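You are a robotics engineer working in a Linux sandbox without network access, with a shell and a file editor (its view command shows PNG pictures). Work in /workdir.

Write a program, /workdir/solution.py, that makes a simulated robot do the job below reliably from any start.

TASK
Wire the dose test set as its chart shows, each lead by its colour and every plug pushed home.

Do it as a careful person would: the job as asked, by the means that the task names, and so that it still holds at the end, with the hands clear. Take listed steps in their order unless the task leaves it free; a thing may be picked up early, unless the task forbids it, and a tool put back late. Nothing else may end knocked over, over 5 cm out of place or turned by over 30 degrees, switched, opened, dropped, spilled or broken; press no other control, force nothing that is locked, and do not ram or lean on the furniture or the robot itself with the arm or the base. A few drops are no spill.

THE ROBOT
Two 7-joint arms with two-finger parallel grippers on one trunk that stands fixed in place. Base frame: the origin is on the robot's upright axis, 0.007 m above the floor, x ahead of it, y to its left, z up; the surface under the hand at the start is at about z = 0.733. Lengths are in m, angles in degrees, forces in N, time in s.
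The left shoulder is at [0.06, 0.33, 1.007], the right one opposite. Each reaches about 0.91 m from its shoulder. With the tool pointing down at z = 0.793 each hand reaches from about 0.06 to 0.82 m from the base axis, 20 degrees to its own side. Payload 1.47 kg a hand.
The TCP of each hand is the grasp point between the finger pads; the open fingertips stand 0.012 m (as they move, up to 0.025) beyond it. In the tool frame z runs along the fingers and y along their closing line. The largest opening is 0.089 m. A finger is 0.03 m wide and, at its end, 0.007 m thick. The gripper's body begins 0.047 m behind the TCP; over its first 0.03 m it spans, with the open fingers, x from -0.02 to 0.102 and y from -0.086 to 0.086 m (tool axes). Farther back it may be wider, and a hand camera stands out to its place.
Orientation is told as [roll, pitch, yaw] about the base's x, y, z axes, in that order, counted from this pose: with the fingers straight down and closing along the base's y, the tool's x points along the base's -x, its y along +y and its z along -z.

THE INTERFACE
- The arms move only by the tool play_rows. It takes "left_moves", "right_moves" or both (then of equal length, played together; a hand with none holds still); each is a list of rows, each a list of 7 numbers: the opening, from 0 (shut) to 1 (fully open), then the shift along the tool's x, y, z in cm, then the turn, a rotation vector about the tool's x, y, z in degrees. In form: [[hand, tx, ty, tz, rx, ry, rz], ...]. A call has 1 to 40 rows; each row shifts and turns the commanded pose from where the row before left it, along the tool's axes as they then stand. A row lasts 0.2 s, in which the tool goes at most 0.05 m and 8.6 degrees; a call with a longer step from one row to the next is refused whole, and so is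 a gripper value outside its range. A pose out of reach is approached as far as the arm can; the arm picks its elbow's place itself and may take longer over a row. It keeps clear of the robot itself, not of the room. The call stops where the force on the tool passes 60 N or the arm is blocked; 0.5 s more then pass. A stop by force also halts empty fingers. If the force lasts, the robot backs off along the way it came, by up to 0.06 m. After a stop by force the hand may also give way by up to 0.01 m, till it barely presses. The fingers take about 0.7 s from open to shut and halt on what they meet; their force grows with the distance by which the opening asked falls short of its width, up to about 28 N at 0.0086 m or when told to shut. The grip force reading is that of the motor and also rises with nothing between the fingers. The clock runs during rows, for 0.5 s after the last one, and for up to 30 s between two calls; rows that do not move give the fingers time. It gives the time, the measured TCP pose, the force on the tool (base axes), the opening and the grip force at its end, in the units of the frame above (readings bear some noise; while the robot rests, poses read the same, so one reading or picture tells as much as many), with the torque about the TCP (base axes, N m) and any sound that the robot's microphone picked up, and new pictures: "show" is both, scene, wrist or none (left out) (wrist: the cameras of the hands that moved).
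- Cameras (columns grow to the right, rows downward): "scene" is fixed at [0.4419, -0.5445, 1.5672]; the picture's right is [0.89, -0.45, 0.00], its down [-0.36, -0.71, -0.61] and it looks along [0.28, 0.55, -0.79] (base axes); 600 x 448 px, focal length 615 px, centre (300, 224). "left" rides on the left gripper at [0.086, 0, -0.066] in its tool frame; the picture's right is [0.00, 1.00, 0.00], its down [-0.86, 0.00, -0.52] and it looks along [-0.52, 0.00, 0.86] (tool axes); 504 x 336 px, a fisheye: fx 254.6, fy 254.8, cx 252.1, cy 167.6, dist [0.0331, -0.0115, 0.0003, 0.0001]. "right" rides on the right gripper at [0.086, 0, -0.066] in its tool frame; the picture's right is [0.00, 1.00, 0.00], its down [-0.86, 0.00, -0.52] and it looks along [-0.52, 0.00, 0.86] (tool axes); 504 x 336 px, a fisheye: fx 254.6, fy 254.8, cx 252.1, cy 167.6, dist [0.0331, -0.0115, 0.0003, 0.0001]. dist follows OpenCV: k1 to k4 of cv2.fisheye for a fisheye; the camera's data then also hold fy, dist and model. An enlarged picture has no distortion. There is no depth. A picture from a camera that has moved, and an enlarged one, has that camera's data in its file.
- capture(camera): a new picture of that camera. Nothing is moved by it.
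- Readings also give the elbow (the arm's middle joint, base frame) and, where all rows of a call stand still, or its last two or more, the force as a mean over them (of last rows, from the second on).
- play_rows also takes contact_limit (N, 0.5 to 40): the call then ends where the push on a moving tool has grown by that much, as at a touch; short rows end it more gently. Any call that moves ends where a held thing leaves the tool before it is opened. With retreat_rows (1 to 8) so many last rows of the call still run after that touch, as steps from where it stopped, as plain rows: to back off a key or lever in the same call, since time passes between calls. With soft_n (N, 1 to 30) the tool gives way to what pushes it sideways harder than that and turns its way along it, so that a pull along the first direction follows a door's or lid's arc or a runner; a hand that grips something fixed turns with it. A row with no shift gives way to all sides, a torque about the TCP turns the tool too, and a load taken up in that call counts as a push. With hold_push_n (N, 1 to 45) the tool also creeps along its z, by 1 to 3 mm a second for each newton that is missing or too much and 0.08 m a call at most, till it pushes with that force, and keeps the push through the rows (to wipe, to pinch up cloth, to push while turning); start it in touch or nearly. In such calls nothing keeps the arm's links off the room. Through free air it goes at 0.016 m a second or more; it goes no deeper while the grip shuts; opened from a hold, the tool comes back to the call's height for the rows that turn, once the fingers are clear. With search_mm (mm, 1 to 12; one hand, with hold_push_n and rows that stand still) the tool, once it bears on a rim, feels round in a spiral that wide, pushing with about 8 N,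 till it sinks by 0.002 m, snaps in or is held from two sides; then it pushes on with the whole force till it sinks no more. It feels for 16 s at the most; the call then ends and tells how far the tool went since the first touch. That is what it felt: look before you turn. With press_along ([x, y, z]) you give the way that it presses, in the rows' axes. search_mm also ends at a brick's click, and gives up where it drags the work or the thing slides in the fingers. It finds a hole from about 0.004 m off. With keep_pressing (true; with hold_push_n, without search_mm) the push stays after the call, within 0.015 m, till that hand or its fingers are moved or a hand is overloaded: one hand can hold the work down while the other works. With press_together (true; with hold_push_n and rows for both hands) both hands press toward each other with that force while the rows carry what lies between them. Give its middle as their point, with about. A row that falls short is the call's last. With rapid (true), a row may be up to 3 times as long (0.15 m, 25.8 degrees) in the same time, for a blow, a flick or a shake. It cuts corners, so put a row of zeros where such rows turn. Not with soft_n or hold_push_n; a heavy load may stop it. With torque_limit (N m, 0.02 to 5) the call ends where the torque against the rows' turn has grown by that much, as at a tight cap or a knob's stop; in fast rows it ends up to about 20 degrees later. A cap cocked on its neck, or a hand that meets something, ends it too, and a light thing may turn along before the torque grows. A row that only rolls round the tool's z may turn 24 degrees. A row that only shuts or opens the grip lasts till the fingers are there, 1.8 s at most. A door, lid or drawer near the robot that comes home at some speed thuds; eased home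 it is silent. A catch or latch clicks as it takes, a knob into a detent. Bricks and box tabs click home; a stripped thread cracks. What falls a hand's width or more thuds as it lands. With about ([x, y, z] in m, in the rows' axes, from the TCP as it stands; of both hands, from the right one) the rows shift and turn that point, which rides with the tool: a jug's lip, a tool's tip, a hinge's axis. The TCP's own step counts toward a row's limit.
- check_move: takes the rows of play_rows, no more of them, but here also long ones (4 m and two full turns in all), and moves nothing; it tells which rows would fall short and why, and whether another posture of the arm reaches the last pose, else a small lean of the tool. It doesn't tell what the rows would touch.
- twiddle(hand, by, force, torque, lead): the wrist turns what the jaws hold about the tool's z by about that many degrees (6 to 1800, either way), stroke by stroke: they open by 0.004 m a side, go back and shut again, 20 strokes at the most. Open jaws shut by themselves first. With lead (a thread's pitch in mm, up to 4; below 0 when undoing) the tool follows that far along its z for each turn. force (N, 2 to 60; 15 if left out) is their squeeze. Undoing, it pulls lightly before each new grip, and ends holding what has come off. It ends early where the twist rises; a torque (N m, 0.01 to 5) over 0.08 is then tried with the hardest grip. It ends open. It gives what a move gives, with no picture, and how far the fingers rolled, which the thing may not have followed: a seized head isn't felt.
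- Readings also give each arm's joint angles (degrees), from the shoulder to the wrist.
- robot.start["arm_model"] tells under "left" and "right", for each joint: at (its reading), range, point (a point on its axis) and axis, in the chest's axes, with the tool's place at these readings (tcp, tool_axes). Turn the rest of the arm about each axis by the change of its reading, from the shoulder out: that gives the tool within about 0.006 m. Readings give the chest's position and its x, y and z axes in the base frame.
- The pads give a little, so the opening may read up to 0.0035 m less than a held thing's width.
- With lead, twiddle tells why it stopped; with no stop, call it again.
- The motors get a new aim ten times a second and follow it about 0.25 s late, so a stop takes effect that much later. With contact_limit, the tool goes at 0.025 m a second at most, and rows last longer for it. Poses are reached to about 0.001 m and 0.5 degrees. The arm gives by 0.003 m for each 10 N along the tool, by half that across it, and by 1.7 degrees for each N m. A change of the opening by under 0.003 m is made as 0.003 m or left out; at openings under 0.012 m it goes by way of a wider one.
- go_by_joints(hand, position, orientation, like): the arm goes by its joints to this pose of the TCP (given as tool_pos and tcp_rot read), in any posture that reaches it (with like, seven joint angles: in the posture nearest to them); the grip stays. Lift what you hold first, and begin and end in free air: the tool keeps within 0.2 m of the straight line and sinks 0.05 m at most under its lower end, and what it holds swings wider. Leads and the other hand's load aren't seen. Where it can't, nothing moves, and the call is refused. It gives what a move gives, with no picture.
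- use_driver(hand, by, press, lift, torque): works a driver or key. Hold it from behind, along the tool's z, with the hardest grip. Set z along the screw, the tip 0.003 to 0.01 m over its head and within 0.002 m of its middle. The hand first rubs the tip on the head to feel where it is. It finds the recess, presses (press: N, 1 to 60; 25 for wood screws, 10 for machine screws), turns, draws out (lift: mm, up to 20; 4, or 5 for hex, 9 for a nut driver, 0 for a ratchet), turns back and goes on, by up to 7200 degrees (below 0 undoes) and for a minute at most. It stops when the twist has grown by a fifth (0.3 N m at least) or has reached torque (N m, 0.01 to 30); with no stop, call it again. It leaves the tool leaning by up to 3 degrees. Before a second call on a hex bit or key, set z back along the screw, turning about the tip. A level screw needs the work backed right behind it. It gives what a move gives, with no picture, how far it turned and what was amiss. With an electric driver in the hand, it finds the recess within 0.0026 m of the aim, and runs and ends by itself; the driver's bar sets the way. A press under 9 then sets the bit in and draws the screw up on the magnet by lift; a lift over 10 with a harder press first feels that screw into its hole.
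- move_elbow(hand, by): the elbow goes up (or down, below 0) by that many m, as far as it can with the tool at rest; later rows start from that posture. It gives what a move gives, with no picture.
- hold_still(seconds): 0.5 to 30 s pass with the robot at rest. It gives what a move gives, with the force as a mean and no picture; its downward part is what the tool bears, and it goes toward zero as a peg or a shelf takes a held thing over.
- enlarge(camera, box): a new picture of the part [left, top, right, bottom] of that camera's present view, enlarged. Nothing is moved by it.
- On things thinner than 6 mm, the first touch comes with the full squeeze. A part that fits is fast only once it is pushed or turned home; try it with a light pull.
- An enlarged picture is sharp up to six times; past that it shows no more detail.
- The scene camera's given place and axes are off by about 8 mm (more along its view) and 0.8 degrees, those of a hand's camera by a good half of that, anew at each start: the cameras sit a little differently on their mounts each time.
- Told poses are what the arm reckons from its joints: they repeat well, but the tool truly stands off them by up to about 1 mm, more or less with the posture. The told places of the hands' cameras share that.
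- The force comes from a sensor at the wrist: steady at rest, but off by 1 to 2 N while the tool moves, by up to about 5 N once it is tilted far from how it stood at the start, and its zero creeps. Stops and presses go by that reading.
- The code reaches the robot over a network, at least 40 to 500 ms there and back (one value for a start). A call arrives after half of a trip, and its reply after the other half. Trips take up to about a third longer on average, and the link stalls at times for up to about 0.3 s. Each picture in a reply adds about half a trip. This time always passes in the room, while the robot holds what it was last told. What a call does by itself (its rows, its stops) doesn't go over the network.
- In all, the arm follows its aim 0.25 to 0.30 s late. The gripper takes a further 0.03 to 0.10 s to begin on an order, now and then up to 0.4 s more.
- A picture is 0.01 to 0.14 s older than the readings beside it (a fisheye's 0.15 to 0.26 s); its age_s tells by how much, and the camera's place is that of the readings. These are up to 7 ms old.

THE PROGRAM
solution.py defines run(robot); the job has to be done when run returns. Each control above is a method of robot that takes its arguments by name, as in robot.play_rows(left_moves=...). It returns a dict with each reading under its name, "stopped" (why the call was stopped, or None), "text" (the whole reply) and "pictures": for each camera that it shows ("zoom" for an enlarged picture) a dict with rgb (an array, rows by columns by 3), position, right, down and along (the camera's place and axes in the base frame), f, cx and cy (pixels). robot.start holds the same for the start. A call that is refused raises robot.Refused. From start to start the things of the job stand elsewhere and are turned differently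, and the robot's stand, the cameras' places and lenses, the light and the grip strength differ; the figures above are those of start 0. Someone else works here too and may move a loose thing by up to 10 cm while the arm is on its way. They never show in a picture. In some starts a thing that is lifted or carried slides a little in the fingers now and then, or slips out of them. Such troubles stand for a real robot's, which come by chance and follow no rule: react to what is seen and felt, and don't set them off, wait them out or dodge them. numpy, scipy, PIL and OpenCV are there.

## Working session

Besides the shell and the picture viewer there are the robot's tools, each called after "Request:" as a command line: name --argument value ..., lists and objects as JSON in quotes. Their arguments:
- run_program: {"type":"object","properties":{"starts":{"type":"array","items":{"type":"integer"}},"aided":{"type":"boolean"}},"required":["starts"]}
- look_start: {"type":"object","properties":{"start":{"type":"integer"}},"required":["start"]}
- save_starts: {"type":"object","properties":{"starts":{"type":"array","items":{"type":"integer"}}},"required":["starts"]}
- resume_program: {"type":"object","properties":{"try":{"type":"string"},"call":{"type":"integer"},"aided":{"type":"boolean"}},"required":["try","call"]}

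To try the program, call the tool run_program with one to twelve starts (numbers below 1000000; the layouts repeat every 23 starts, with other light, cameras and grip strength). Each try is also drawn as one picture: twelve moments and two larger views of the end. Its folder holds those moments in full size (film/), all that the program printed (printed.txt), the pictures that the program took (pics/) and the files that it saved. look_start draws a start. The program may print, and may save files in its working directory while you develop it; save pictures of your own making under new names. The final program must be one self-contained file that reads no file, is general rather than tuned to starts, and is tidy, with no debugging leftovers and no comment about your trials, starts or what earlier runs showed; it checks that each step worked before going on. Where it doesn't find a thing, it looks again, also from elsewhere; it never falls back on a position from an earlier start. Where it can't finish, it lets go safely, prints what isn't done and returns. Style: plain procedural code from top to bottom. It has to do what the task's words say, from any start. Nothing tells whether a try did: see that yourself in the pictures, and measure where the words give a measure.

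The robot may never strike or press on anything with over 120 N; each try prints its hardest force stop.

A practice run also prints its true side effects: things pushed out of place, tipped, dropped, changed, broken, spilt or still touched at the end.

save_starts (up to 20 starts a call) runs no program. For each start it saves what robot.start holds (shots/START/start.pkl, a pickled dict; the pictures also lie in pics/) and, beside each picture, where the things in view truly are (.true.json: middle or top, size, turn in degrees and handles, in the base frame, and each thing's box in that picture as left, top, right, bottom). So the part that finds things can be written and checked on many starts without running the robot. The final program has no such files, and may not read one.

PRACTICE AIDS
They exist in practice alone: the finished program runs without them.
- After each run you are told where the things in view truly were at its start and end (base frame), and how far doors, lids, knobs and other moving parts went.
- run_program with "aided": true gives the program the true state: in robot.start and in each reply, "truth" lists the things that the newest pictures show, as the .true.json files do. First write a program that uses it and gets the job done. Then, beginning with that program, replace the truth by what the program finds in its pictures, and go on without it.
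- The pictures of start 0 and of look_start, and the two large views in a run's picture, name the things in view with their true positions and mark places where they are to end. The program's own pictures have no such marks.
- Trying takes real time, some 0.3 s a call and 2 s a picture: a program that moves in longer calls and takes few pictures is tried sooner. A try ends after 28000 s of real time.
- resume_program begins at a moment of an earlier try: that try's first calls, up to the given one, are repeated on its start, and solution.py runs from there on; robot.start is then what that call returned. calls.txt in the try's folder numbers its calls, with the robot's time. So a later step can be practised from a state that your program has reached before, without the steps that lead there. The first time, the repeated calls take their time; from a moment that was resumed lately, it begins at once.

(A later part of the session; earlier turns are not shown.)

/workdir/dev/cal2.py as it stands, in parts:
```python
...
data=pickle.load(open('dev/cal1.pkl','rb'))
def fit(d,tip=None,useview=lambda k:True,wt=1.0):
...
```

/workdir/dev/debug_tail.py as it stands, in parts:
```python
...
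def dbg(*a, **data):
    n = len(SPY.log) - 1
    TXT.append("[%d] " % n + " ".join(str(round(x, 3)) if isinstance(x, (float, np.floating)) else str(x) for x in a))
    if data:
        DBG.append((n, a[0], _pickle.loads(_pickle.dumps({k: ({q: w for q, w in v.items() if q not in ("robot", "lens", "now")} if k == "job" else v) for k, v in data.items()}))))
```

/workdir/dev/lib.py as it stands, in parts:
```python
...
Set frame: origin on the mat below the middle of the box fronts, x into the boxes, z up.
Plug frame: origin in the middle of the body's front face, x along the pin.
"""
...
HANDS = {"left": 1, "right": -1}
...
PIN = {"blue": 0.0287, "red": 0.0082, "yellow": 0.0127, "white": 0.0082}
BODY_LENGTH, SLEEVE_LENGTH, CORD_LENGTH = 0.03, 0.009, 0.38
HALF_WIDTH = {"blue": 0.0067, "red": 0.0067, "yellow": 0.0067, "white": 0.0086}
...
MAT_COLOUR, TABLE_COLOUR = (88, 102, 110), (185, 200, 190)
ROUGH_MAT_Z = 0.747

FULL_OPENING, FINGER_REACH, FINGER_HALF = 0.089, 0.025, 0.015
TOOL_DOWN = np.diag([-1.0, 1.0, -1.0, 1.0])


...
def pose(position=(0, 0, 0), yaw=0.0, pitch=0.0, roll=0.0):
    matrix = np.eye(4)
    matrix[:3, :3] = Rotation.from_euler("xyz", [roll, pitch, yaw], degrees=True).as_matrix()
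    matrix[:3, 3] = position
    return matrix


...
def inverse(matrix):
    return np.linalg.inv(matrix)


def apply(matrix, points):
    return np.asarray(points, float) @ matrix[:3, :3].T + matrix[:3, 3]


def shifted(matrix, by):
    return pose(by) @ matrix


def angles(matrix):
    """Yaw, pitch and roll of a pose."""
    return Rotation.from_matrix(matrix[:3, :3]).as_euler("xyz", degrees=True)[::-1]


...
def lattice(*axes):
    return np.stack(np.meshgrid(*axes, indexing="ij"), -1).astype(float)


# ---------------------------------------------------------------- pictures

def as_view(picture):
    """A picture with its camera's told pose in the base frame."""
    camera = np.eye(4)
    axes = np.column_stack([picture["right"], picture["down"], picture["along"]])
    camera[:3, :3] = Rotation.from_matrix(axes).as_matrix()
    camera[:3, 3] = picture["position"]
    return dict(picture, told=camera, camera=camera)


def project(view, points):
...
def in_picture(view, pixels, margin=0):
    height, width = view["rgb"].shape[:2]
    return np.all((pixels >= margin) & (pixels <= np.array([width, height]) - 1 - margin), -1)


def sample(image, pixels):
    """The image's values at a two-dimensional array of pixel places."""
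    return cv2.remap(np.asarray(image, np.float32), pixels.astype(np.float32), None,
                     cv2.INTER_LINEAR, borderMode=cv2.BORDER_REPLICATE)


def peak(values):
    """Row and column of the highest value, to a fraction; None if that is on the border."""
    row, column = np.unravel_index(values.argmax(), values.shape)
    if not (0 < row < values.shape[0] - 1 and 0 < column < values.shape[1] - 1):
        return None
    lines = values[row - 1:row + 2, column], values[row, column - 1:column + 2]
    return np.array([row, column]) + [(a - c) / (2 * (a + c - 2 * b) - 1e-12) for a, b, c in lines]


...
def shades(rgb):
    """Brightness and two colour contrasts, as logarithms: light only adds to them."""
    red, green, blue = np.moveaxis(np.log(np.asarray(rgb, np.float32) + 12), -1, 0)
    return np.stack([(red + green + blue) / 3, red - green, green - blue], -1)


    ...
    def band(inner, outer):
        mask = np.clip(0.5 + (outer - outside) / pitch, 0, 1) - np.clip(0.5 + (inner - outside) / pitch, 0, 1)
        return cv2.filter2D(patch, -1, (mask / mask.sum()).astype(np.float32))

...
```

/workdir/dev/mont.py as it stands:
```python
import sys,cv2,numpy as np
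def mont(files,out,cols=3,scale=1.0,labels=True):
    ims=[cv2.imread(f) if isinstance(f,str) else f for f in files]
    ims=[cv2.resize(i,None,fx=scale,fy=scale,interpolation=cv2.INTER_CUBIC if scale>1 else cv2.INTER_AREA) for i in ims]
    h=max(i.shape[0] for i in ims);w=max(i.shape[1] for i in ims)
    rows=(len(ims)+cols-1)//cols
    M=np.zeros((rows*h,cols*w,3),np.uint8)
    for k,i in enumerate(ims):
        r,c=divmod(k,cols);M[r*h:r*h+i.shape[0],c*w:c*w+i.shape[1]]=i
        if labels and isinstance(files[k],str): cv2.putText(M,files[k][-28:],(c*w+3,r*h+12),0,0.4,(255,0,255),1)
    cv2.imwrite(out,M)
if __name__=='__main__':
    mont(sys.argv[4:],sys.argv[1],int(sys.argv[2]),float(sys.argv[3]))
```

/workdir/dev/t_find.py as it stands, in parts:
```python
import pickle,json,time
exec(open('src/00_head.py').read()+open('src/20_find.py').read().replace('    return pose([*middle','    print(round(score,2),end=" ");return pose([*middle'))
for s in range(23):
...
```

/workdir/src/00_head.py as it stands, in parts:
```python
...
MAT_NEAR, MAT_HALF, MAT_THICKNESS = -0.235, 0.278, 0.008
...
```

```bash
cd /workdir && ls runs/00[3-6]_start0 runs/00[3-6]_start0/pics | head -120 | tr '\n' ' '; python3 - <<'E'
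import pickle,glob
for f in sorted(glob.glob('runs/00[3-6]_start0/k*.pkl')):
    d=pickle.load(open(f,'rb'))
    print(f,end=' ')
print(d.keys())
E
```

```text
runs/003_start0: calls.txt film film.png k001_el.pkl k002_elz.pkl k003_elz.pkl k004_elz.pkl k005_bz.pkl k006_bz.pkl k007_pz.pkl k008_pz.pkl k009_pz.pkl k010_pz.pkl k011_fz.pkl k012_fz.pkl k013_fz.pkl pics printed.txt solution.py  runs/003_start0/pics: 000_left.json 000_left.png 000_right.json 000_right.png 000_scene.json 000_scene.png 002_left.json 002_left.png 002_scene.json 002_scene.png 003_zoom.json 003_zoom.png 004_zoom.json 004_zoom.png 005_zoom.json 005_zoom.png 006_left.json 006_left.png 006_scene.json 006_scene.png 007_zoom.json 007_zoom.png 008_left.json 008_left.png 008_scene.json 008_scene.png 009_zoom.json 009_zoom.png 010_left.json 010_left.png 010_scene.json 010_scene.png 011_zoom.json 011_zoom.png 012_left.json 012_left.png 012_scene.json 012_scene.png 013_zoom.json 013_zoom.png 014_left.json 014_left.png 014_scene.json 014_scene.png 015_zoom.json 015_zoom.png 016_left.json 016_left.png 016_scene.json 016_scene.png 017_zoom.json 017_zoom.png 018_left.json 018_left.png 018_scene.json 018_scene.png 019_zoom.json 019_zoom.png 020_zoom.json 020_zoom.png 021_left.json 021_left.png 021_scene.json 021_scene.png 022_zoom.json 022_zoom.png  runs/004_start0: calls.txt film film.png k001_left.pkl k002_left.pkl k003_left.pkl k004_left.pkl k005_left.pkl k006_left.pkl k007_left.pkl k008_left.pkl k009_left.pkl k010_left.pkl k011_left.pkl k012_left.pkl k013_right.pkl k014_right.pkl k015_right.pkl k016_right.pkl k017_right.pkl k018_right.pkl k019_right.pkl k020_right.pkl k021_right.pkl k022_right.pkl k023_right.pkl k024_right.pkl k025_grip.pkl k026_grip.pkl k027_grip.pkl runs/003_start0/k001_el.pkl runs/003_start0/k002_elz.pkl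 runs/003_start0/k003_elz.pkl runs/003_start0/k004_elz.pkl runs/003_start0/k005_bz.pkl runs/003_start0/k006_bz.pkl runs/003_start0/k007_pz.pkl runs/003_start0/k008_pz.pkl runs/003_start0/k009_pz.pkl runs/003_start0/k010_pz.pkl runs/003_start0/k011_fz.pkl runs/003_start0/k012_fz.pkl runs/003_start0/k013_fz.pkl runs/004_start0/k001_left.pkl runs/004_start0/k002_left.pkl runs/004_start0/k003_left.pkl runs/004_start0/k004_left.pkl runs/004_start0/k005_left.pkl runs/004_start0/k006_left.pkl runs/004_start0/k007_left.pkl runs/004_start0/k008_left.pkl runs/004_start0/k009_left.pkl runs/004_start0/k010_left.pkl runs/004_start0/k011_left.pkl runs/004_start0/k012_left.pkl runs/004_start0/k013_right.pkl runs/004_start0/k014_right.pkl runs/004_start0/k015_right.pkl runs/004_start0/k016_right.pkl runs/004_start0/k017_right.pkl runs/004_start0/k018_right.pkl runs/004_start0/k019_right.pkl runs/004_start0/k020_right.pkl runs/004_start0/k021_right.pkl runs/004_start0/k022_right.pkl runs/004_start0/k023_right.pkl runs/004_start0/k024_right.pkl runs/004_start0/k025_grip.pkl runs/004_start0/k026_grip.pkl runs/004_start0/k027_grip.pkl runs/005_start0/k001_left.pkl runs/005_start0/k002_left.pkl runs/005_start0/k003_left.pkl runs/005_start0/k004_scene.pkl runs/005_start0/k005_left.pkl runs/005_start0/k006_scene.pkl runs/005_start0/k007_left.pkl runs/005_start0/k008_left.pkl runs/005_start0/k009_left.pkl runs/005_start0/k010_left.pkl runs/005_start0/k011_scene.pkl runs/005_start0/k012_left.pkl runs/005_start0/k013_scene.pkl runs/005_start0/k014_left.pkl runs/005_start0/k015_left.pkl runs/005_start0/k016_left.pkl runs/005_start0/k017_left.pkl runs/005_start0/k018_scene.pkl runs/005_start0/k019_left.pkl runs/005_start0/k020_scene.pkl runs/005_start0/k021_left.pkl runs/005_start0/k022_left.pkl runs/005_start0/k023_left.pkl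 runs/005_start0/k024_left.pkl runs/005_start0/k025_scene.pkl runs/005_start0/k026_left.pkl runs/005_start0/k027_scene.pkl runs/005_start0/k028_left.pkl runs/006_start0/k001_left.pkl runs/006_start0/k002_left.pkl runs/006_start0/k003_left.pkl runs/006_start0/k004_left.pkl runs/006_start0/k005_left.pkl runs/006_start0/k006_left.pkl runs/006_start0/k007_left.pkl runs/006_start0/k008_left.pkl runs/006_start0/k009_left.pkl runs/006_start0/k010_left.pkl runs/006_start0/k011_left.pkl runs/006_start0/k012_left.pkl runs/006_start0/k013_left.pkl runs/006_start0/k014_left.pkl runs/006_start0/k015_left.pkl runs/006_start0/k016_left.pkl runs/006_start0/k017_left.pkl runs/006_start0/k018_left.pkl runs/006_start0/k019_left.pkl runs/006_start0/k020_left.pkl runs/006_start0/k021_left.pkl runs/006_start0/k022_left.pkl dict_keys(['pic', 'S', 'extra'])
```

```bash
cd /workdir && python3 - <<'E'
import pickle,glob,sys,cv2
sys.path.insert(0,'dev')
from mont import mont
ims=[]
for f in sorted(glob.glob('runs/00[56]_start0/k*.pkl')):
    d=pickle.load(open(f,'rb'))
    if d['pic']['rgb'].shape[:2]==(504,504):
        im=d['pic']['rgb'][:,:,::-1].copy(); cv2.putText(im,f[7]+f[-13:-9],(5,50),0,2,(255,0,255),3); ims.append(im)
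print(len(ims))
mont(ims,'view/old.png',8,0.35)
E
```

```text
42
```

View /workdir/view/old.png

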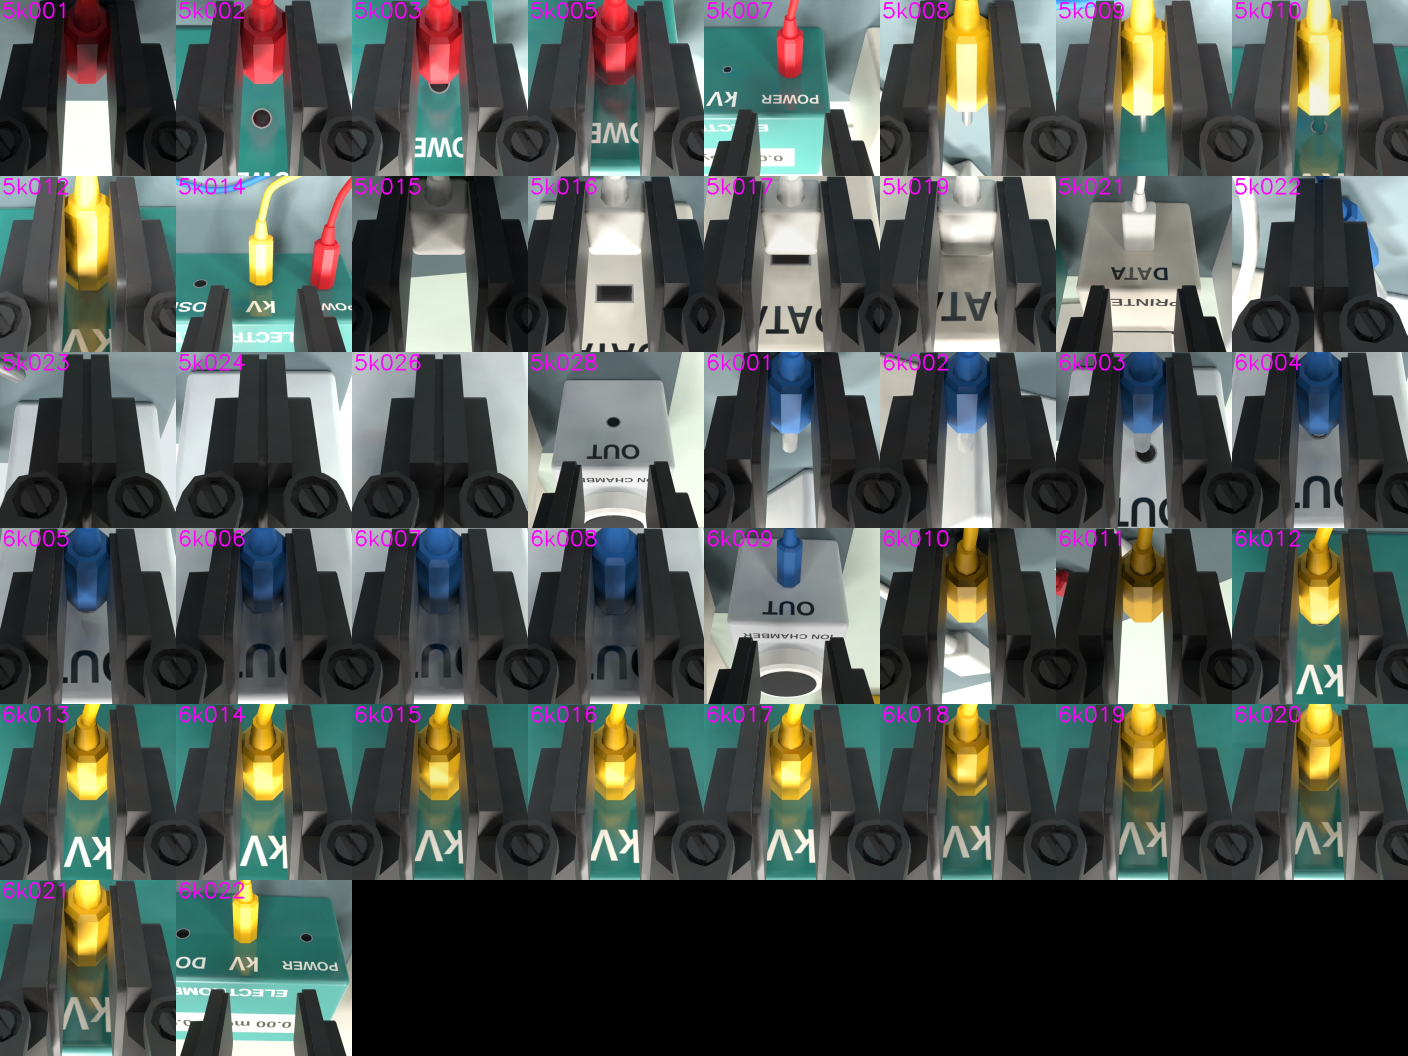

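```bash
cd /workdir && cat > dev/colstat.py <<'E'
import pickle,sys,cv2
sys.path.insert(0,'dev')
from lib import *
np.set_printoptions(precision=2,suppress=True,linewidth=200)
FR={'blue':.005,'red':.016,'white':.016,'yellow':.0135}
st={c:[] for c in FR}; mats=[]; tabs=[]
for s in range(12):
    log,D=pickle.load(open(f'runs/007_start{s}/log.pkl','rb'))
    pl={}
    for _,_,r in log:
        for t in r.get('truth',[]):
            if t['name'].endswith('plug'): pl[(t['name'].split()[0],t['centre'][1]>D[0][2]['job']['set']['left'][1,3])]=t
    for n,tag,d in D:
        v=d['view'];fr=d['job']['set'][v['hand']];side=HANDS[v['hand']]
        g=lattice(np.arange(-.22,-.02,.004),side*np.arange(0,.26,.004),[0])[:,:,0]
        m=shades(sample(v['rgb'],project(v,apply(fr,g)))).reshape(-1,3); mat=np.median(m,0); mats.append(mat)
        g=lattice(np.arange(-.22,-.02,.004),side*np.arange(.3,.33,.004),[0])[:,:,0]
        tabs.append(np.median(shades(sample(v['rgb'],project(v,apply(fr,g)))).reshape(-1,3),0)-mat)
        for (c,l),t in pl.items():
            if l!=(side>0): continue
            P=pose(t['centre'],t['yaw']+90)@pose([FR[c],0,0])
            g=lattice(np.arange(-.025,-.005,.001),np.arange(-.004,.0041,.001),[0.003])[:,:,0]
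            q=shades(sample(v['rgb'],project(v,apply(P,g)))).reshape(-1,3)-mat
            st[c].append(np.percentile(q,[15,50,85],axis=0))
for c in st:
    a=np.array(st[c]); print(c,len(a),'lo',a[:,0].min(0),'medmin',a[:,1].min(0),'med',np.median(a[:,1],0),'medmax',a[:,1].max(0),'hi',a[:,2].max(0))
print('mat',np.min(mats,0),np.max(mats,0)); print('table',np.min(tabs,0),np.median(tabs,0),np.max(tabs,0))
E
python3 dev/colstat.py; grep -n "search_mm\|hold_push" -B3 -A6 runs/006_start0/solution.py | head -90
```

```text
blue 24 lo [-0.49 -0.54 -0.47] medmin [-0.41 -0.46 -0.42] med [-0.05 -0.2  -0.33] medmax [ 0.17 -0.05 -0.2 ] hi [ 0.29  0.   -0.02]
red 24 lo [-0.49  0.26 -0.15] medmin [-0.38  0.8  -0.12] med [-0.12  1.    0.07] medmax [0.11 1.24 0.37] hi [0.22 1.42 0.4 ]
white 24 lo [0.56 0.09 0.01] medmin [0.56 0.1  0.01] med [0.69 0.13 0.07] medmax [0.76 0.19 0.11] hi [0.77 0.2  0.11]
yellow 24 lo [-0.38  0.13  0.33] medmin [-0.    0.24  0.88] med [0.12 0.32 1.16] medmax [0.25 0.4  1.42] hi [0.3  0.41 1.73]
mat [ 4.5  -0.24 -0.14] [ 5.03 -0.01  0.06]
table [0.36 0.03 0.03] [0.53 0.06 0.07] [0.63 0.13 0.15]
53-        go(robot,h,H-f*(pin+.003),R,0);say('pre')
54-        snap(robot,h)
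55-        if mode==0:
56:            note(robot.play_rows(left_moves=[[0]*7]*5,hold_push_n=15,search_mm=3,press_along=list(R.T@f)));say('search');print(S['time']);snap(robot,h)
57-            for F in (15,20,25,30):
58:                note(robot.play_rows(left_moves=[[0]*7]*10,hold_push_n=F,soft_n=1,press_along=list(R.T@f)));say('soft%d'%F);print(S['time']);snap(robot,h)
59-        else:
60-            note(robot.play_rows(left_moves=[[0]+list(R.T@f*.1)+[0,0,0]]*20,contact_limit=5));say('contact');snap(robot,h)
61-            for F in (10,15,20,25,30,35,40,45):
62:                note(robot.play_rows(left_moves=[[0]*7]*10,hold_push_n=F,soft_n=2,press_along=list(R.T@f)));say('soft%d'%F);print(S['time']);snap(robot,h)
63-        note(robot.hold_still(seconds=1));say('still')
64-        for i in range(10):
65-            if np.array(S[h+'_contact_force'])@f>-3:break
66-            note(robot.play_rows(left_moves=[[0]+list(R.T@f*-.15)+[0,0,0]]));say('ease')
67-        note(robot.play_rows(left_moves=[[.3]+[0]*6]));say('open')
68-        go(robot,h,pose(h)[0]+[-.01,0,.06],R,.3);say('up');snap(robot,h,[180,100,324,244])
```

```bash
cd /workdir && python3 - <<'E'
import re
p='src/00_head.py'; s=open(p).read()
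s=s.replace("Plug frame: origin in the middle of the body's front face, x along the pin.","Plug frame: origin in the middle of the body, x along the pin.")
s=s.replace("BODY_LENGTH, SLEEVE_LENGTH, CORD_LENGTH = 0.03, 0.009, 0.38","COLOURS = list(PIN)\nHALF_LENGTH, SLEEVE_LENGTH, CORD_RADIUS = 0.015, 0.009, 0.002")
s=s.replace('''def apply(matrix, points):
    return np.asarray(points, float) @ matrix[:3, :3].T + matrix[:3, 3]
''','''def apply(matrix, points):
    return np.asarray(points, float) @ matrix[:3, :3].T + matrix[:3, 3]


def apply_each(matrices, points):
    return points @ matrices[:, :3, :3].transpose(0, 2, 1) + matrices[:, None, :3, 3]
''')
s=s.replace('''    return np.stack(np.meshgrid(*axes, indexing="ij"), -1).astype(float)
''','''    return np.stack(np.meshgrid(*axes, indexing="ij"), -1).astype(float)


def best_pose(rate, centre, steps, counts):
    """The best rated pose, and its rating, on a lattice of shifts and turns in the centre's axes."""
    moves = lattice(*[step * np.arange(-n, n + 1) for step, n in zip(steps, counts)]).reshape(-1, 6)
    poses = np.tile(np.eye(4), (len(moves), 1, 1))
    poses[:, :3, 3] = moves[:, :3]
    poses[:, :3, :3] = Rotation.from_rotvec(moves[:, 3:], degrees=True).as_matrix()
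    poses = centre @ poses
    ratings = np.concatenate([rate(poses[first:first + 2000]) for first in range(0, len(poses), 2000)])
    return poses[ratings.argmax()], ratings.max()
''')
s=s.replace('''def peak(values):''','''def band(outside, inner, outer, pitch):
    """Weights that average over the places whose distance outside a shape lies in a range."""
    mask = np.clip(0.5 + (outer - outside) / pitch, 0, 1) - np.clip(0.5 + (inner - outside) / pitch, 0, 1)
    return (mask / mask.sum()).astype(np.float32)


def peak(values):''')
open(p,'w').write(s)
E
cat > src/40_map.py <<'E'


# ---------------------------------------------------------------- the leads on the mat

def colour_shares(seen, ground):
    """How much each pixel looks like each lead, from 0 to 1, given the shades of the ground."""
    bright, red_green, green_blue = np.moveaxis(seen - ground, -1, 0)
    shares = {"blue": (-red_green - green_blue - 0.12) / 0.2,
              "red": (red_green - green_blue / 2 - 0.25) / 0.4,
              "yellow": (green_blue - red_green / 3 - 0.25) / 0.4}
    shares = {colour: np.clip(share, 0, 1) for colour, share in shares.items()}
    shares["white"] = np.clip((bright - 0.18) / 0.3, 0, 1) * (1 - np.max(list(shares.values()), 0))
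    return np.stack([shares[colour] for colour in COLOURS], -1)


def update_map(job, view, frame, middle, half_width):
    """Enter what the view shows of a square into the map of the leads, as seen from above."""
    spans = [np.flatnonzero(np.abs(axis - at) <= half_width) for axis, at in zip(MAP_AXES, middle)]
    points = lattice(MAP_AXES[0][spans[0]], MAP_AXES[1][spans[1]], [LYING_HEIGHT])[:, :, 0]
    pixels = project(view, apply(frame, points))
    seen = sample(cv2.GaussianBlur(view["rgb"], (0, 0), 0.7), pixels)
    ground = cv2.medianBlur(np.pad(seen.astype(np.uint8), [(35, 35), (35, 35), (0, 0)], "reflect"), 71)
    shares = colour_shares(shades(seen), shades(ground[35:-35, 35:-35]))
    part = np.ix_(*spans)
    job["map"][part] = np.where(in_picture(view, pixels)[..., None], shares, job["map"][part])


def on_map(layer, points):
    return sample(layer, (points[..., 1::-1] - [MAP_AXES[1][0], MAP_AXES[0][0]]) / MAP_PITCH)


def map_point(row, column):
    return np.array([MAP_AXES[0][row], MAP_AXES[1][column], LYING_HEIGHT])


def outside_plug(colour, points):
    """How far points lie outside a plug's outline, seen from above and without its pin."""
    along, across = points[..., 0], np.abs(points[..., 1])
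    body = np.maximum(np.abs(along) - HALF_LENGTH, across - HALF_WIDTH[colour])
    radius = np.interp(-along - HALF_LENGTH, [0, SLEEVE_LENGTH, 0.01], [0.0037, 0.0026, CORD_RADIUS])
    return np.minimum(body, np.maximum(along, across - radius))


def fit_lying_plug(job, colour, spot):
    """The pose (set frame) of the plug that the map shows near a spot, and how well it fits."""
    points = lattice(np.arange(-0.032, 0.02, 0.001), np.arange(-0.012, 0.0125, 0.001), [0]).reshape(-1, 3)
    if colour == "white":
        points = points[(points[:, 0] < HALF_LENGTH) | (np.abs(points[:, 1]) > 0.0065)]
    outside = outside_plug(colour, points)
    weights = band(outside, -0.004, 0, 0.001) - band(outside, 0, 0.003, 0.001)
    points, weights = job["scale"] * points[weights != 0], weights[weights != 0]
    layer = job["map"][..., COLOURS.index(colour)].copy()

    def rate(poses):
        return on_map(layer, apply_each(poses, points)) @ weights

    rough, _ = best_pose(rate, pose(spot), [0.002, 0.002, 0, 0, 0, 10], [4, 4, 0, 0, 0, 9])
    return max((best_pose(rate, rough @ pose(yaw=turn), [0.0007, 0.0005, 0, 0, 0, 1.5], [7, 3, 0, 0, 0, 6])
                for turn in (0, 180)), key=lambda fit: fit[1])


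def find_plugs(job, colour, count):
    """The poses of up to so many loose plugs of a colour."""
    core = cv2.GaussianBlur(job["map"][..., COLOURS.index(colour)], (0, 0), 0.006 / MAP_PITCH)
    tops = np.argwhere((core == ndimage.maximum_filter(core, 11)) & (core > 0.4))
    tops = sorted(tops, key=lambda top: -core[tuple(top)])[:8]
    fits = [fit_lying_plug(job, colour, map_point(*top)) for top in tops]
    dbg(colour, [round(float(f[1]), 2) for f in fits])
    plugs = []
    for plug, rating in sorted(fits, key=lambda fit: -fit[1]):
        if rating > PLUG_RATING and all(np.linalg.norm((plug - other)[:3, 3]) > 0.011 for other in plugs):
            plugs.append(plug)
    return plugs[:count]
E
python3 - <<'E'
p='/workdir/src/00_head.py'; s=open(p).read()
s=s.replace("ROUGH_MAT_Z = 0.747\n","""ROUGH_MAT_Z = 0.747

MAP_PITCH, LYING_HEIGHT, PLUG_RATING = 0.001, 0.007, 0.42
MAP_AXES = np.arange(-0.34, -0.001, MAP_PITCH), np.arange(-0.36, 0.36, MAP_PITCH)
""")
open(p,'w').write(s)
E
cat > dev/mk.sh <<'E'
cd /workdir
cat src/[0-8]*.py > dev/lib.py; printf '\n\ndef dbg(*a,**k):\n    if VERB[0]: print("   dbg",*a)\nVERB=[False]\n' >> dev/lib.py
E
sh dev/mk.sh
cat > dev/t_map.py <<'E'
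import pickle,sys,cv2,time
sys.path.insert(0,'dev')
from lib import *
from mont import mont
import cal2
np.set_printoptions(precision=1,suppress=True,linewidth=200)
FR={'blue':.005,'red':.016,'white':.016,'yellow':.0135}
VERB[0]=True
def draw(job,plugs):
    im=(job['map']@np.array([[255,80,0],[0,0,255],[0,220,255],[255,255,255]])).clip(0,255).astype(np.uint8)
    for c,P in plugs:
        w=HALF_WIDTH[c]; q=apply(P,job['scale']*np.array([[.015,w,0],[.015,0,0],[.025,0,0],[.015,0,0],[.015,-w,0],[-.015,-w,0],[-.015,w,0]]))
        q=(q[:,1::-1]-[MAP_AXES[1][0],MAP_AXES[0][0]])/MAP_PITCH
        cv2.polylines(im,[np.rint(q).astype(np.int32)],True,(0,255,0),1)
    return im[::-1,::-1].copy()
if __name__=='__main__':
  ims=[]
  for s in range(12):
    log,D=pickle.load(open(f'runs/007_start{s}/log.pkl','rb'))
    (sk,fr,sc),m=cal2.fit(cal2.data[s],np.array([14.1,49.9,12])/1000,wt=3)
    T={}
    for _,_,r in log:
        for t in r.get('truth',[]):
            if t['name'].endswith('plug'): T[(t['name'].split()[0],t['centre'][1]>fr[1,3])]=t
    job=dict(scale=sc,map=np.zeros((len(MAP_AXES[0]),len(MAP_AXES[1]),4),np.float32)); t0=time.time()
    for n,tag,d in D:
        v=d['view'];v['camera']=v['told']@sk[v['hand']]
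        update_map(job,v,fr,[-0.17,0.18*HANDS[v['hand']]],0.19)
    pl=[(c,P) for c in COLOURS for P in find_plugs(job,c,2)]
    out=[]
    for c,P in pl:
        t=T[(c,P[1,3]>0)]; Q=pose(t['centre'],t['yaw']+90)@pose([FR[c]*sc/1.04-.015*sc,0,0]); E=inverse(Q)@fr@P
        out.append([E[0,3]*1000,E[1,3]*1000,angles(E)[0]])
    print(s,len(pl),'%.1fs'%(time.time()-t0),np.array(out).T.ravel())
    ims.append(draw(job,pl))
  mont(ims,'view/maps.png',3,0.7)
E
python3 dev/t_map.py | awk '/dbg/{printf "%s", substr($0,7); next}{print ""; print}'
```

```text
 blue [0.52, 0.66, 0.42, 0.37, 0.43] red [0.61, 0.63] yellow [0.77, 0.81] white [0.4, 0.3, 0.46, 0.48, 0.84, 0.81, 0.37, 0.54]
0 8 1.6s [ 1.6  0.1 -0.  -1.3 -0.6  1.1  1.5  0.3 -1.1  2.   0.6 -0.1 -1.1  0.1  2.2 -1.6 -0.9  4.1 -0.4 -1.9 -1.4 -0.4  1.6 -2.4]
 blue [0.53, 0.67] red [0.62, 0.66] yellow [0.75, 0.76] white [0.29, 0.85, 0.81, 0.41, 0.25, 0.27]
1 8 1.1s [ 2.8  0.7  0.9  0.4  1.2  0.2  1.5 -0.3  0.2  1.  -1.1 -0.5 -0.6 -1.1 -0.1 -0.9 -1.5  3.5 -0.5 -2.  -1.  -2.  -0.5 -2.5]
 blue [0.51, 0.33, 0.37, 0.44, 0.54, 0.6, 0.41, 0.47] red [0.59, 0.55, 0.39] yellow [0.75, 0.75] white [0.3, 0.81, 0.82, 0.26]
2 8 1.4s [   3.8   96.9   -0.3   -0.4    0.7   -0.3    0.8    0.5  193.3 -136.2   -1.5    2.    -1.     0.7   -0.4   -0.5  -16.7   43.3   -2.2    3.3   -0.7   -1.7   -3.7    1.3]
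 blue [0.51, 0.38, 0.69, 0.46] red [0.63, 0.64, 0.5] yellow [0.78, 0.77] white [0.83, 0.83, 0.56, 0.27, 0.23]
3 8 1.2s [ 1.4  0.6  1.5  0.5  0.9  1.   1.3  1.5 -2.8  3.  -0.6 -0.6  0.1  0.4  0.1 -0.1 -3.2  5.3 -1.2 -3.7 -1.7 -0.2 -0.2 -1.7]
 blue [0.5, 0.45, 0.42, 0.47, 0.45, 0.39] red [0.51, 0.63] yellow [0.75, 0.74] white [0.46, 0.38, 0.41, 0.45, 0.41, 0.52, 0.54, 0.48]
4 8 1.7s [  -3.4  -76.2   -0.2   -6.6   -0.7    1.1  -20.7 -125.5    2.1   91.8    0.8   -1.1    0.3    0.6 -128.   -77.     4.9  -81.1   -0.6   -7.1   -1.6   -0.6 -173.1  175.4]
 blue [0.51, 0.57, 0.38] red [0.54, 0.57] yellow [0.69, 0.77] white [0.81, 0.82, 0.59, 0.29]
5 8 1.0s [-0.3  0.4  0.1  0.2  0.7  0.1  0.9  0.1  1.5 -3.5 -2.1  1.2  1.4 -0.9  0.5  2.  -1.6 -3.6 -1.1 -4.6 -1.1 -0.6  1.4 -1.6]
 blue [0.59, 0.65, 0.44, 0.43] red [0.57, 0.7] yellow [0.77, 0.78] white [0.83, 0.83, 0.45, 0.57, 0.37]
6 8 1.3s [ 0.9  0.4  0.3 -3.4  1.9  0.4  1.6  1.1 -1.8  0.8  1.4 -0.   0.3  1.   1.3  0.3 -4.8 -4.8 -1.8 -2.8 -0.3 -1.8  1.7 -1.3]
 blue [0.52, 0.38, 0.55, 0.45, 0.39, 0.39, 0.39] red [0.54, 0.59] yellow [0.75, 0.77] white [0.8, 0.82, 0.26]
7 8 1.2s [-2.2 -1.2 -1.6 -1.5 -1.8 -1.8 -0.4 -0.8 -4.8 -0.7  0.5 -2.7  1.  -0.1 -0.  -1.3 -6.4 -5.9 -2.4 -2.4 -1.4 -0.9 -2.4  0.6]
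 blue [0.54, 0.69, 0.43, 0.43, 0.43, 0.41, 0.4] red [0.6, 0.66] yellow [0.71, 0.75] white [0.31, 0.29, 0.31, 0.34, 0.37, 0.44, 0.83, 0.84]
8 8 1.7s [ 1.4 -0.  -0.7  0.  -0.3  0.1  0.8 -0.3  0.3  2.5 -0.2  0.3  0.5  0.1  0.8 -0.1 -0.6  1.9 -1.6  0.9 -1.1 -3.1 -0.1 -2.1]
 blue [0.53, 0.54, 0.48, 0.36, 0.41, 0.43, 0.43] red [0.67, 0.67, 0.43] yellow [0.74, 0.78] white [0.83, 0.69]
9 8 1.2s [ 0.6 -0.  -0.4 -0.1 -0.2 -0.1  0.1  0.5  2.6  1.7  0.2  1.2 -0.4  0.8  1.2  0.4  2.8  3.3  0.8 -2.2 -0.7 -1.7  1.8 -3.2]
 blue [0.51, 0.55, 0.41, 0.4] red [0.64, 0.69] yellow [0.71, 0.71] white [0.79, 0.78, 0.38, 0.24, 0.2]
10 8 1.1s [-1.   0.8  0.9 -1.   0.1 -0.2 -0.7  0.5 -2.5  3.5  1.  -0.5  1.4 -1.5 -0.7  1.6 -4.3  1.7 -1.3 -0.8 -1.3 -0.8  0.7 -2.8]
 blue [0.49, 0.51, 0.49, 0.4, 0.44, 0.41] red [0.63, 0.65, 0.42, 0.41, 0.43] yellow [0.72, 0.72] white [0.5, 0.8, 0.84, 0.46, 0.3]
11 8 1.6s [-1.7  1.3 -0.1 -1.5  0.4 -1.3 -1.4  1.   0.2 -1.5 -0.5 -2.7  0.3 -2.2 -0.4  0.   2.5 -4.  -3.  -0.5 -1.  -2.  -0.5 -3.5]
```

View /workdir/view/maps.png

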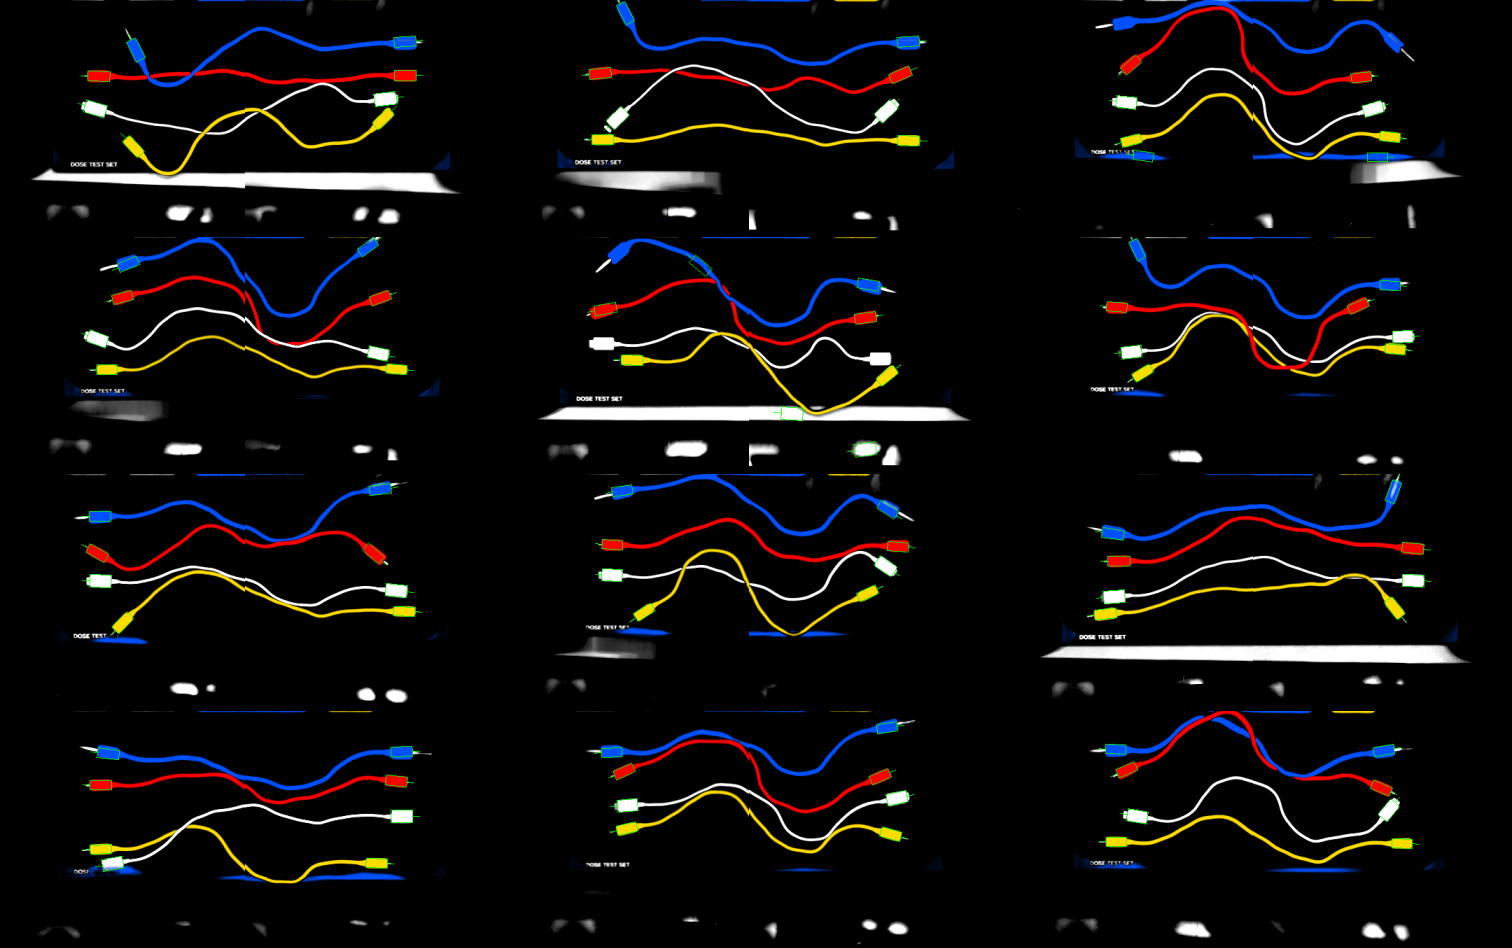

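```bash
cd /workdir && python3 - <<'E'
p='/workdir/src/40_map.py'; s=open(p).read()
a=s.index("def colour_shares"); b=s.index("def on_map")
s=s[:a]+'''def colour_shares(contrast):
    """How much each pixel looks like each lead, from 0 to 1, by its shades less the ground's."""
    tints = contrast @ np.array([TINT[colour] for colour in COLOURS], np.float32).T
    full = np.maximum(0.9 * cv2.GaussianBlur(tints, (0, 0), 2.5)[:-8].max((0, 1)), 1)
    shares = np.clip((tints / full - 0.25) / 0.5, 0, 1)
    shares[..., -1] *= 1 - shares[..., :-1].max(-1)
    return shares


def ground_shades(seen, region):
    """The shades of the bare ground in a region, carried on smoothly under what lies on it."""
    if region.sum() < 100:
        return seen
    usual = np.median(seen[region], 0)
    bare = region & np.all(np.abs(seen - usual + [0.2, 0, 0]) < [0.4, 0.08, 0.08], -1)
    bare = bare.astype(np.float32)
    spread = cv2.GaussianBlur((seen - usual) * bare[..., None], (0, 0), 12)
    return usual + spread / (cv2.GaussianBlur(bare, (0, 0), 12)[..., None] + 0.02)


def update_map(job, view, middle, half_width):
    """Enter what the view shows of a square into the map of the leads, as seen from above."""
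    spans = [np.flatnonzero(np.abs(axis - at) <= half_width) for axis, at in zip(MAP_AXES, middle)]
    points = lattice(MAP_AXES[0][spans[0]], MAP_AXES[1][spans[1]], [LYING_HEIGHT])[:, :, 0]
    pixels = project(view, apply(job["set"], points))
    seen, shown = shades(sample(cv2.GaussianBlur(view["rgb"], (0, 0), 0.6), pixels)), in_picture(view, pixels)
    eye = (inverse(job["set"]) @ view["camera"])[:3, 3]
    below = (eye + (points - eye) * eye[2] / (eye[2] - LYING_HEIGHT)) / job["scale"]
    off_mat = np.maximum(MAT_NEAR - below[..., 0], np.abs(below[..., 1]) - MAT_HALF)
    ground = ground_shades(seen, shown & (off_mat < -0.003)).copy()
    table = ground_shades(seen, shown & (off_mat > 0.003) & (off_mat < 0.03))
    ground[..., 0] = np.where(off_mat < -0.003, ground[..., 0], table[..., 0])
    shares = colour_shares((seen - ground) * (shown & (below[..., 0] < -0.001))[..., None])
    part = np.ix_(*spans)
    job["map"][part] = np.where(shown[..., None], shares, job["map"][part])


'''+s[b:]
s=s.replace("band(outside, -0.004, 0, 0.001) - band(outside, 0, 0.003, 0.001)","band(outside, -0.005, 0, 0.001) - band(outside, 0, 0.004, 0.001)").replace("np.arange(-0.012, 0.0125, 0.001)","np.arange(-0.013, 0.0135, 0.001)")
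s=s.replace("[:-8].max((0, 1))",".max((0, 1))")
open(p,'w').write(s)
p='/workdir/src/00_head.py'; s=open(p).read()
s=s.replace("COLOURS = list(PIN)\n",'COLOURS = list(PIN)\nTINT = {"blue": (0, -2.6, -2.6), "red": (0, 1.3, -0.5), "yellow": (0, -0.3, 1.3), "white": (2.0, 0, 0)}\n')
s=s.replace("np.arange(-0.34, -0.001, MAP_PITCH), np.arange(-0.36, 0.36, MAP_PITCH)","np.arange(-0.32, 0.0, MAP_PITCH), np.arange(-0.36, 0.36, MAP_PITCH)").replace("0.007, 0.42","0.007, 0.5")
open(p,'w').write(s)
E
sed -i 's/update_map(job,v,fr,/update_map(job,v,/; s/job=dict(scale=sc,/job=dict(scale=sc,set=fr,/' dev/t_map.py; sh dev/mk.sh; python3 dev/t_map.py | awk '/dbg/{printf "%s", substr($0,7); next}{print ""; print}'
```

```text
 blue [0.82, 0.59] red [0.76, 0.77] yellow [0.82, 0.85] white [0.87, 0.87]
0 8 1.0s [ 0.7 -0.2 -1.3 -0.  -0.6  1.1  1.5 -0.4 -1.3 -1.5 -0.1  0.6 -1.1  0.1  1.7 -1.5 -1.9 -3.4 -1.9 -0.4 -1.4 -0.4  1.6 -2.4]
 blue [0.79, 0.58] red [0.74, 0.76] yellow [0.82, 0.83] white [0.87, 0.85]
1 8 0.9s [ 2.1  0.7  0.9  0.4  1.2 -0.1  1.5 -0.3  0.6 -1.5 -1.1 -0.5 -0.6 -0.6 -0.2 -0.9 -1.5 -1.  -0.5 -2.  -1.  -2.  -0.5 -2.5]
 blue [0.61, 0.52] red [0.71, 0.71, 0.4, 0.43, 0.42] yellow [0.81, 0.81] white [0.84, 0.84]
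2 8 1.2s [ 0.  -0.8 -0.3 -0.2  0.7 -0.3  0.5  0.8  1.2 -3.2 -1.5  0.7 -1.   0.7 -1.  -0.4 -2.2 -7.7 -0.7 -2.2 -0.7 -1.7 -0.2 -3.7]
 blue [0.6, 0.72] red [0.72, 0.73, 0.51] yellow [0.8, 0.81] white [0.85, 0.86]
3 8 1.0s [ 0.7 -1.8  1.5  0.5  0.9  1.   0.8  1.3 -3.  -0.4 -0.6 -0.1  0.1  0.4 -0.1  0.1 -3.2 -6.7 -1.2 -2.2 -1.7 -0.2 -1.7 -0.2]
 blue [0.62, 0.6] red [0.74, 0.75] yellow [0.82, 0.82] white [0.85, 0.86]
4 8 0.9s [-0.5 -2.7  0.1 -0.2 -1.4  1.1 -0.5  0.9  1.5  0.4  0.6  0.1  0.3  1.1 -0.3  1.3 -0.1 -0.1 -0.6 -2.1 -1.6  0.9 -3.1 -0.1]
 blue [0.78, 0.63] red [0.73, 0.75] yellow [0.76, 0.82] white [0.84, 0.86]
5 8 0.9s [-1.1 -0.5 -0.4 -0.6  0.7  0.   0.9  0.1  1.5 -2.4  2.2 -1.7  1.4 -0.4  0.5  2.  -1.6 -3.6 -3.1  0.4 -1.1  0.9  1.4 -1.6]
 blue [0.7, 0.65] red [0.75, 0.8] yellow [0.81, 0.81] white [0.84, 0.85]
6 8 0.9s [ 0.1  0.5 -0.4 -0.5  1.9  0.4  1.1  1.6  1.4 -1.1  1.4  0.5  0.3  0.8  0.3  1.3 -3.3 -3.3 -1.8 -0.3 -0.3 -1.8 -1.3  1.7]
 blue [0.59, 0.59, 0.42] red [0.66, 0.74] yellow [0.78, 0.8] white [0.83, 0.83]
7 8 1.0s [-1.5 -2.9 -1.6 -1.6 -1.1 -1.8 -0.4 -0.9 -0.6 -4.3  1.  -1.2  1.  -0.1 -0.  -1.4 -7.4 -6.4 -0.9  0.6 -1.4 -0.9 -2.4  0.6]
 blue [0.74, 0.72] red [0.72, 0.76] yellow [0.8, 0.82] white [0.84, 0.86]
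8 8 0.9s [ 0.3  0.7 -0.7 -0.  -0.3  0.2  0.8 -0.3  0.5  0.3 -0.2 -0.2  0.5  0.   0.8 -0.1 -1.1 -0.6 -1.6 -0.6 -1.1 -3.1  1.4 -2.1]
 blue [0.68, 0.65] red [0.69, 0.71, 0.45] yellow [0.81, 0.83] white [0.84, 0.84, 0.25]
9 8 1.0s [ 0.6 -0.3 -0.1 -0.4 -0.2 -0.1  0.1  0.8  0.6 -0.3  1.2  0.2 -0.4  0.8  0.7  0.7 -1.7  0.3 -2.2  0.8 -0.7 -1.7  0.3 -2.2]
 blue [0.64, 0.69] red [0.68, 0.68, 0.41, 0.42] yellow [0.8, 0.8] white [0.81, 0.82]
10 8 1.1s [ 0.8 -0.6  0.6 -1.   0.1 -0.8 -0.7  0.5  2.  -1.1  0.6 -0.5  1.4 -1.4 -0.7  1.6 -1.3 -1.3 -2.8 -0.8 -1.3 -0.8  0.7 -2.8]
 blue [0.67, 0.68, 0.46] red [0.7, 0.71, 0.44, 0.44] yellow [0.81, 0.82] white [0.83, 0.86, 0.13]
11 8 1.2s [-2.   0.8 -1.2 -0.2  0.4 -1.9 -1.4  1.  -1.8  0.6 -2.7 -0.   0.3 -2.1  0.1  0.  -2.  -2.5 -0.5 -1.5 -1.  -2.   1.  -3.5]
```

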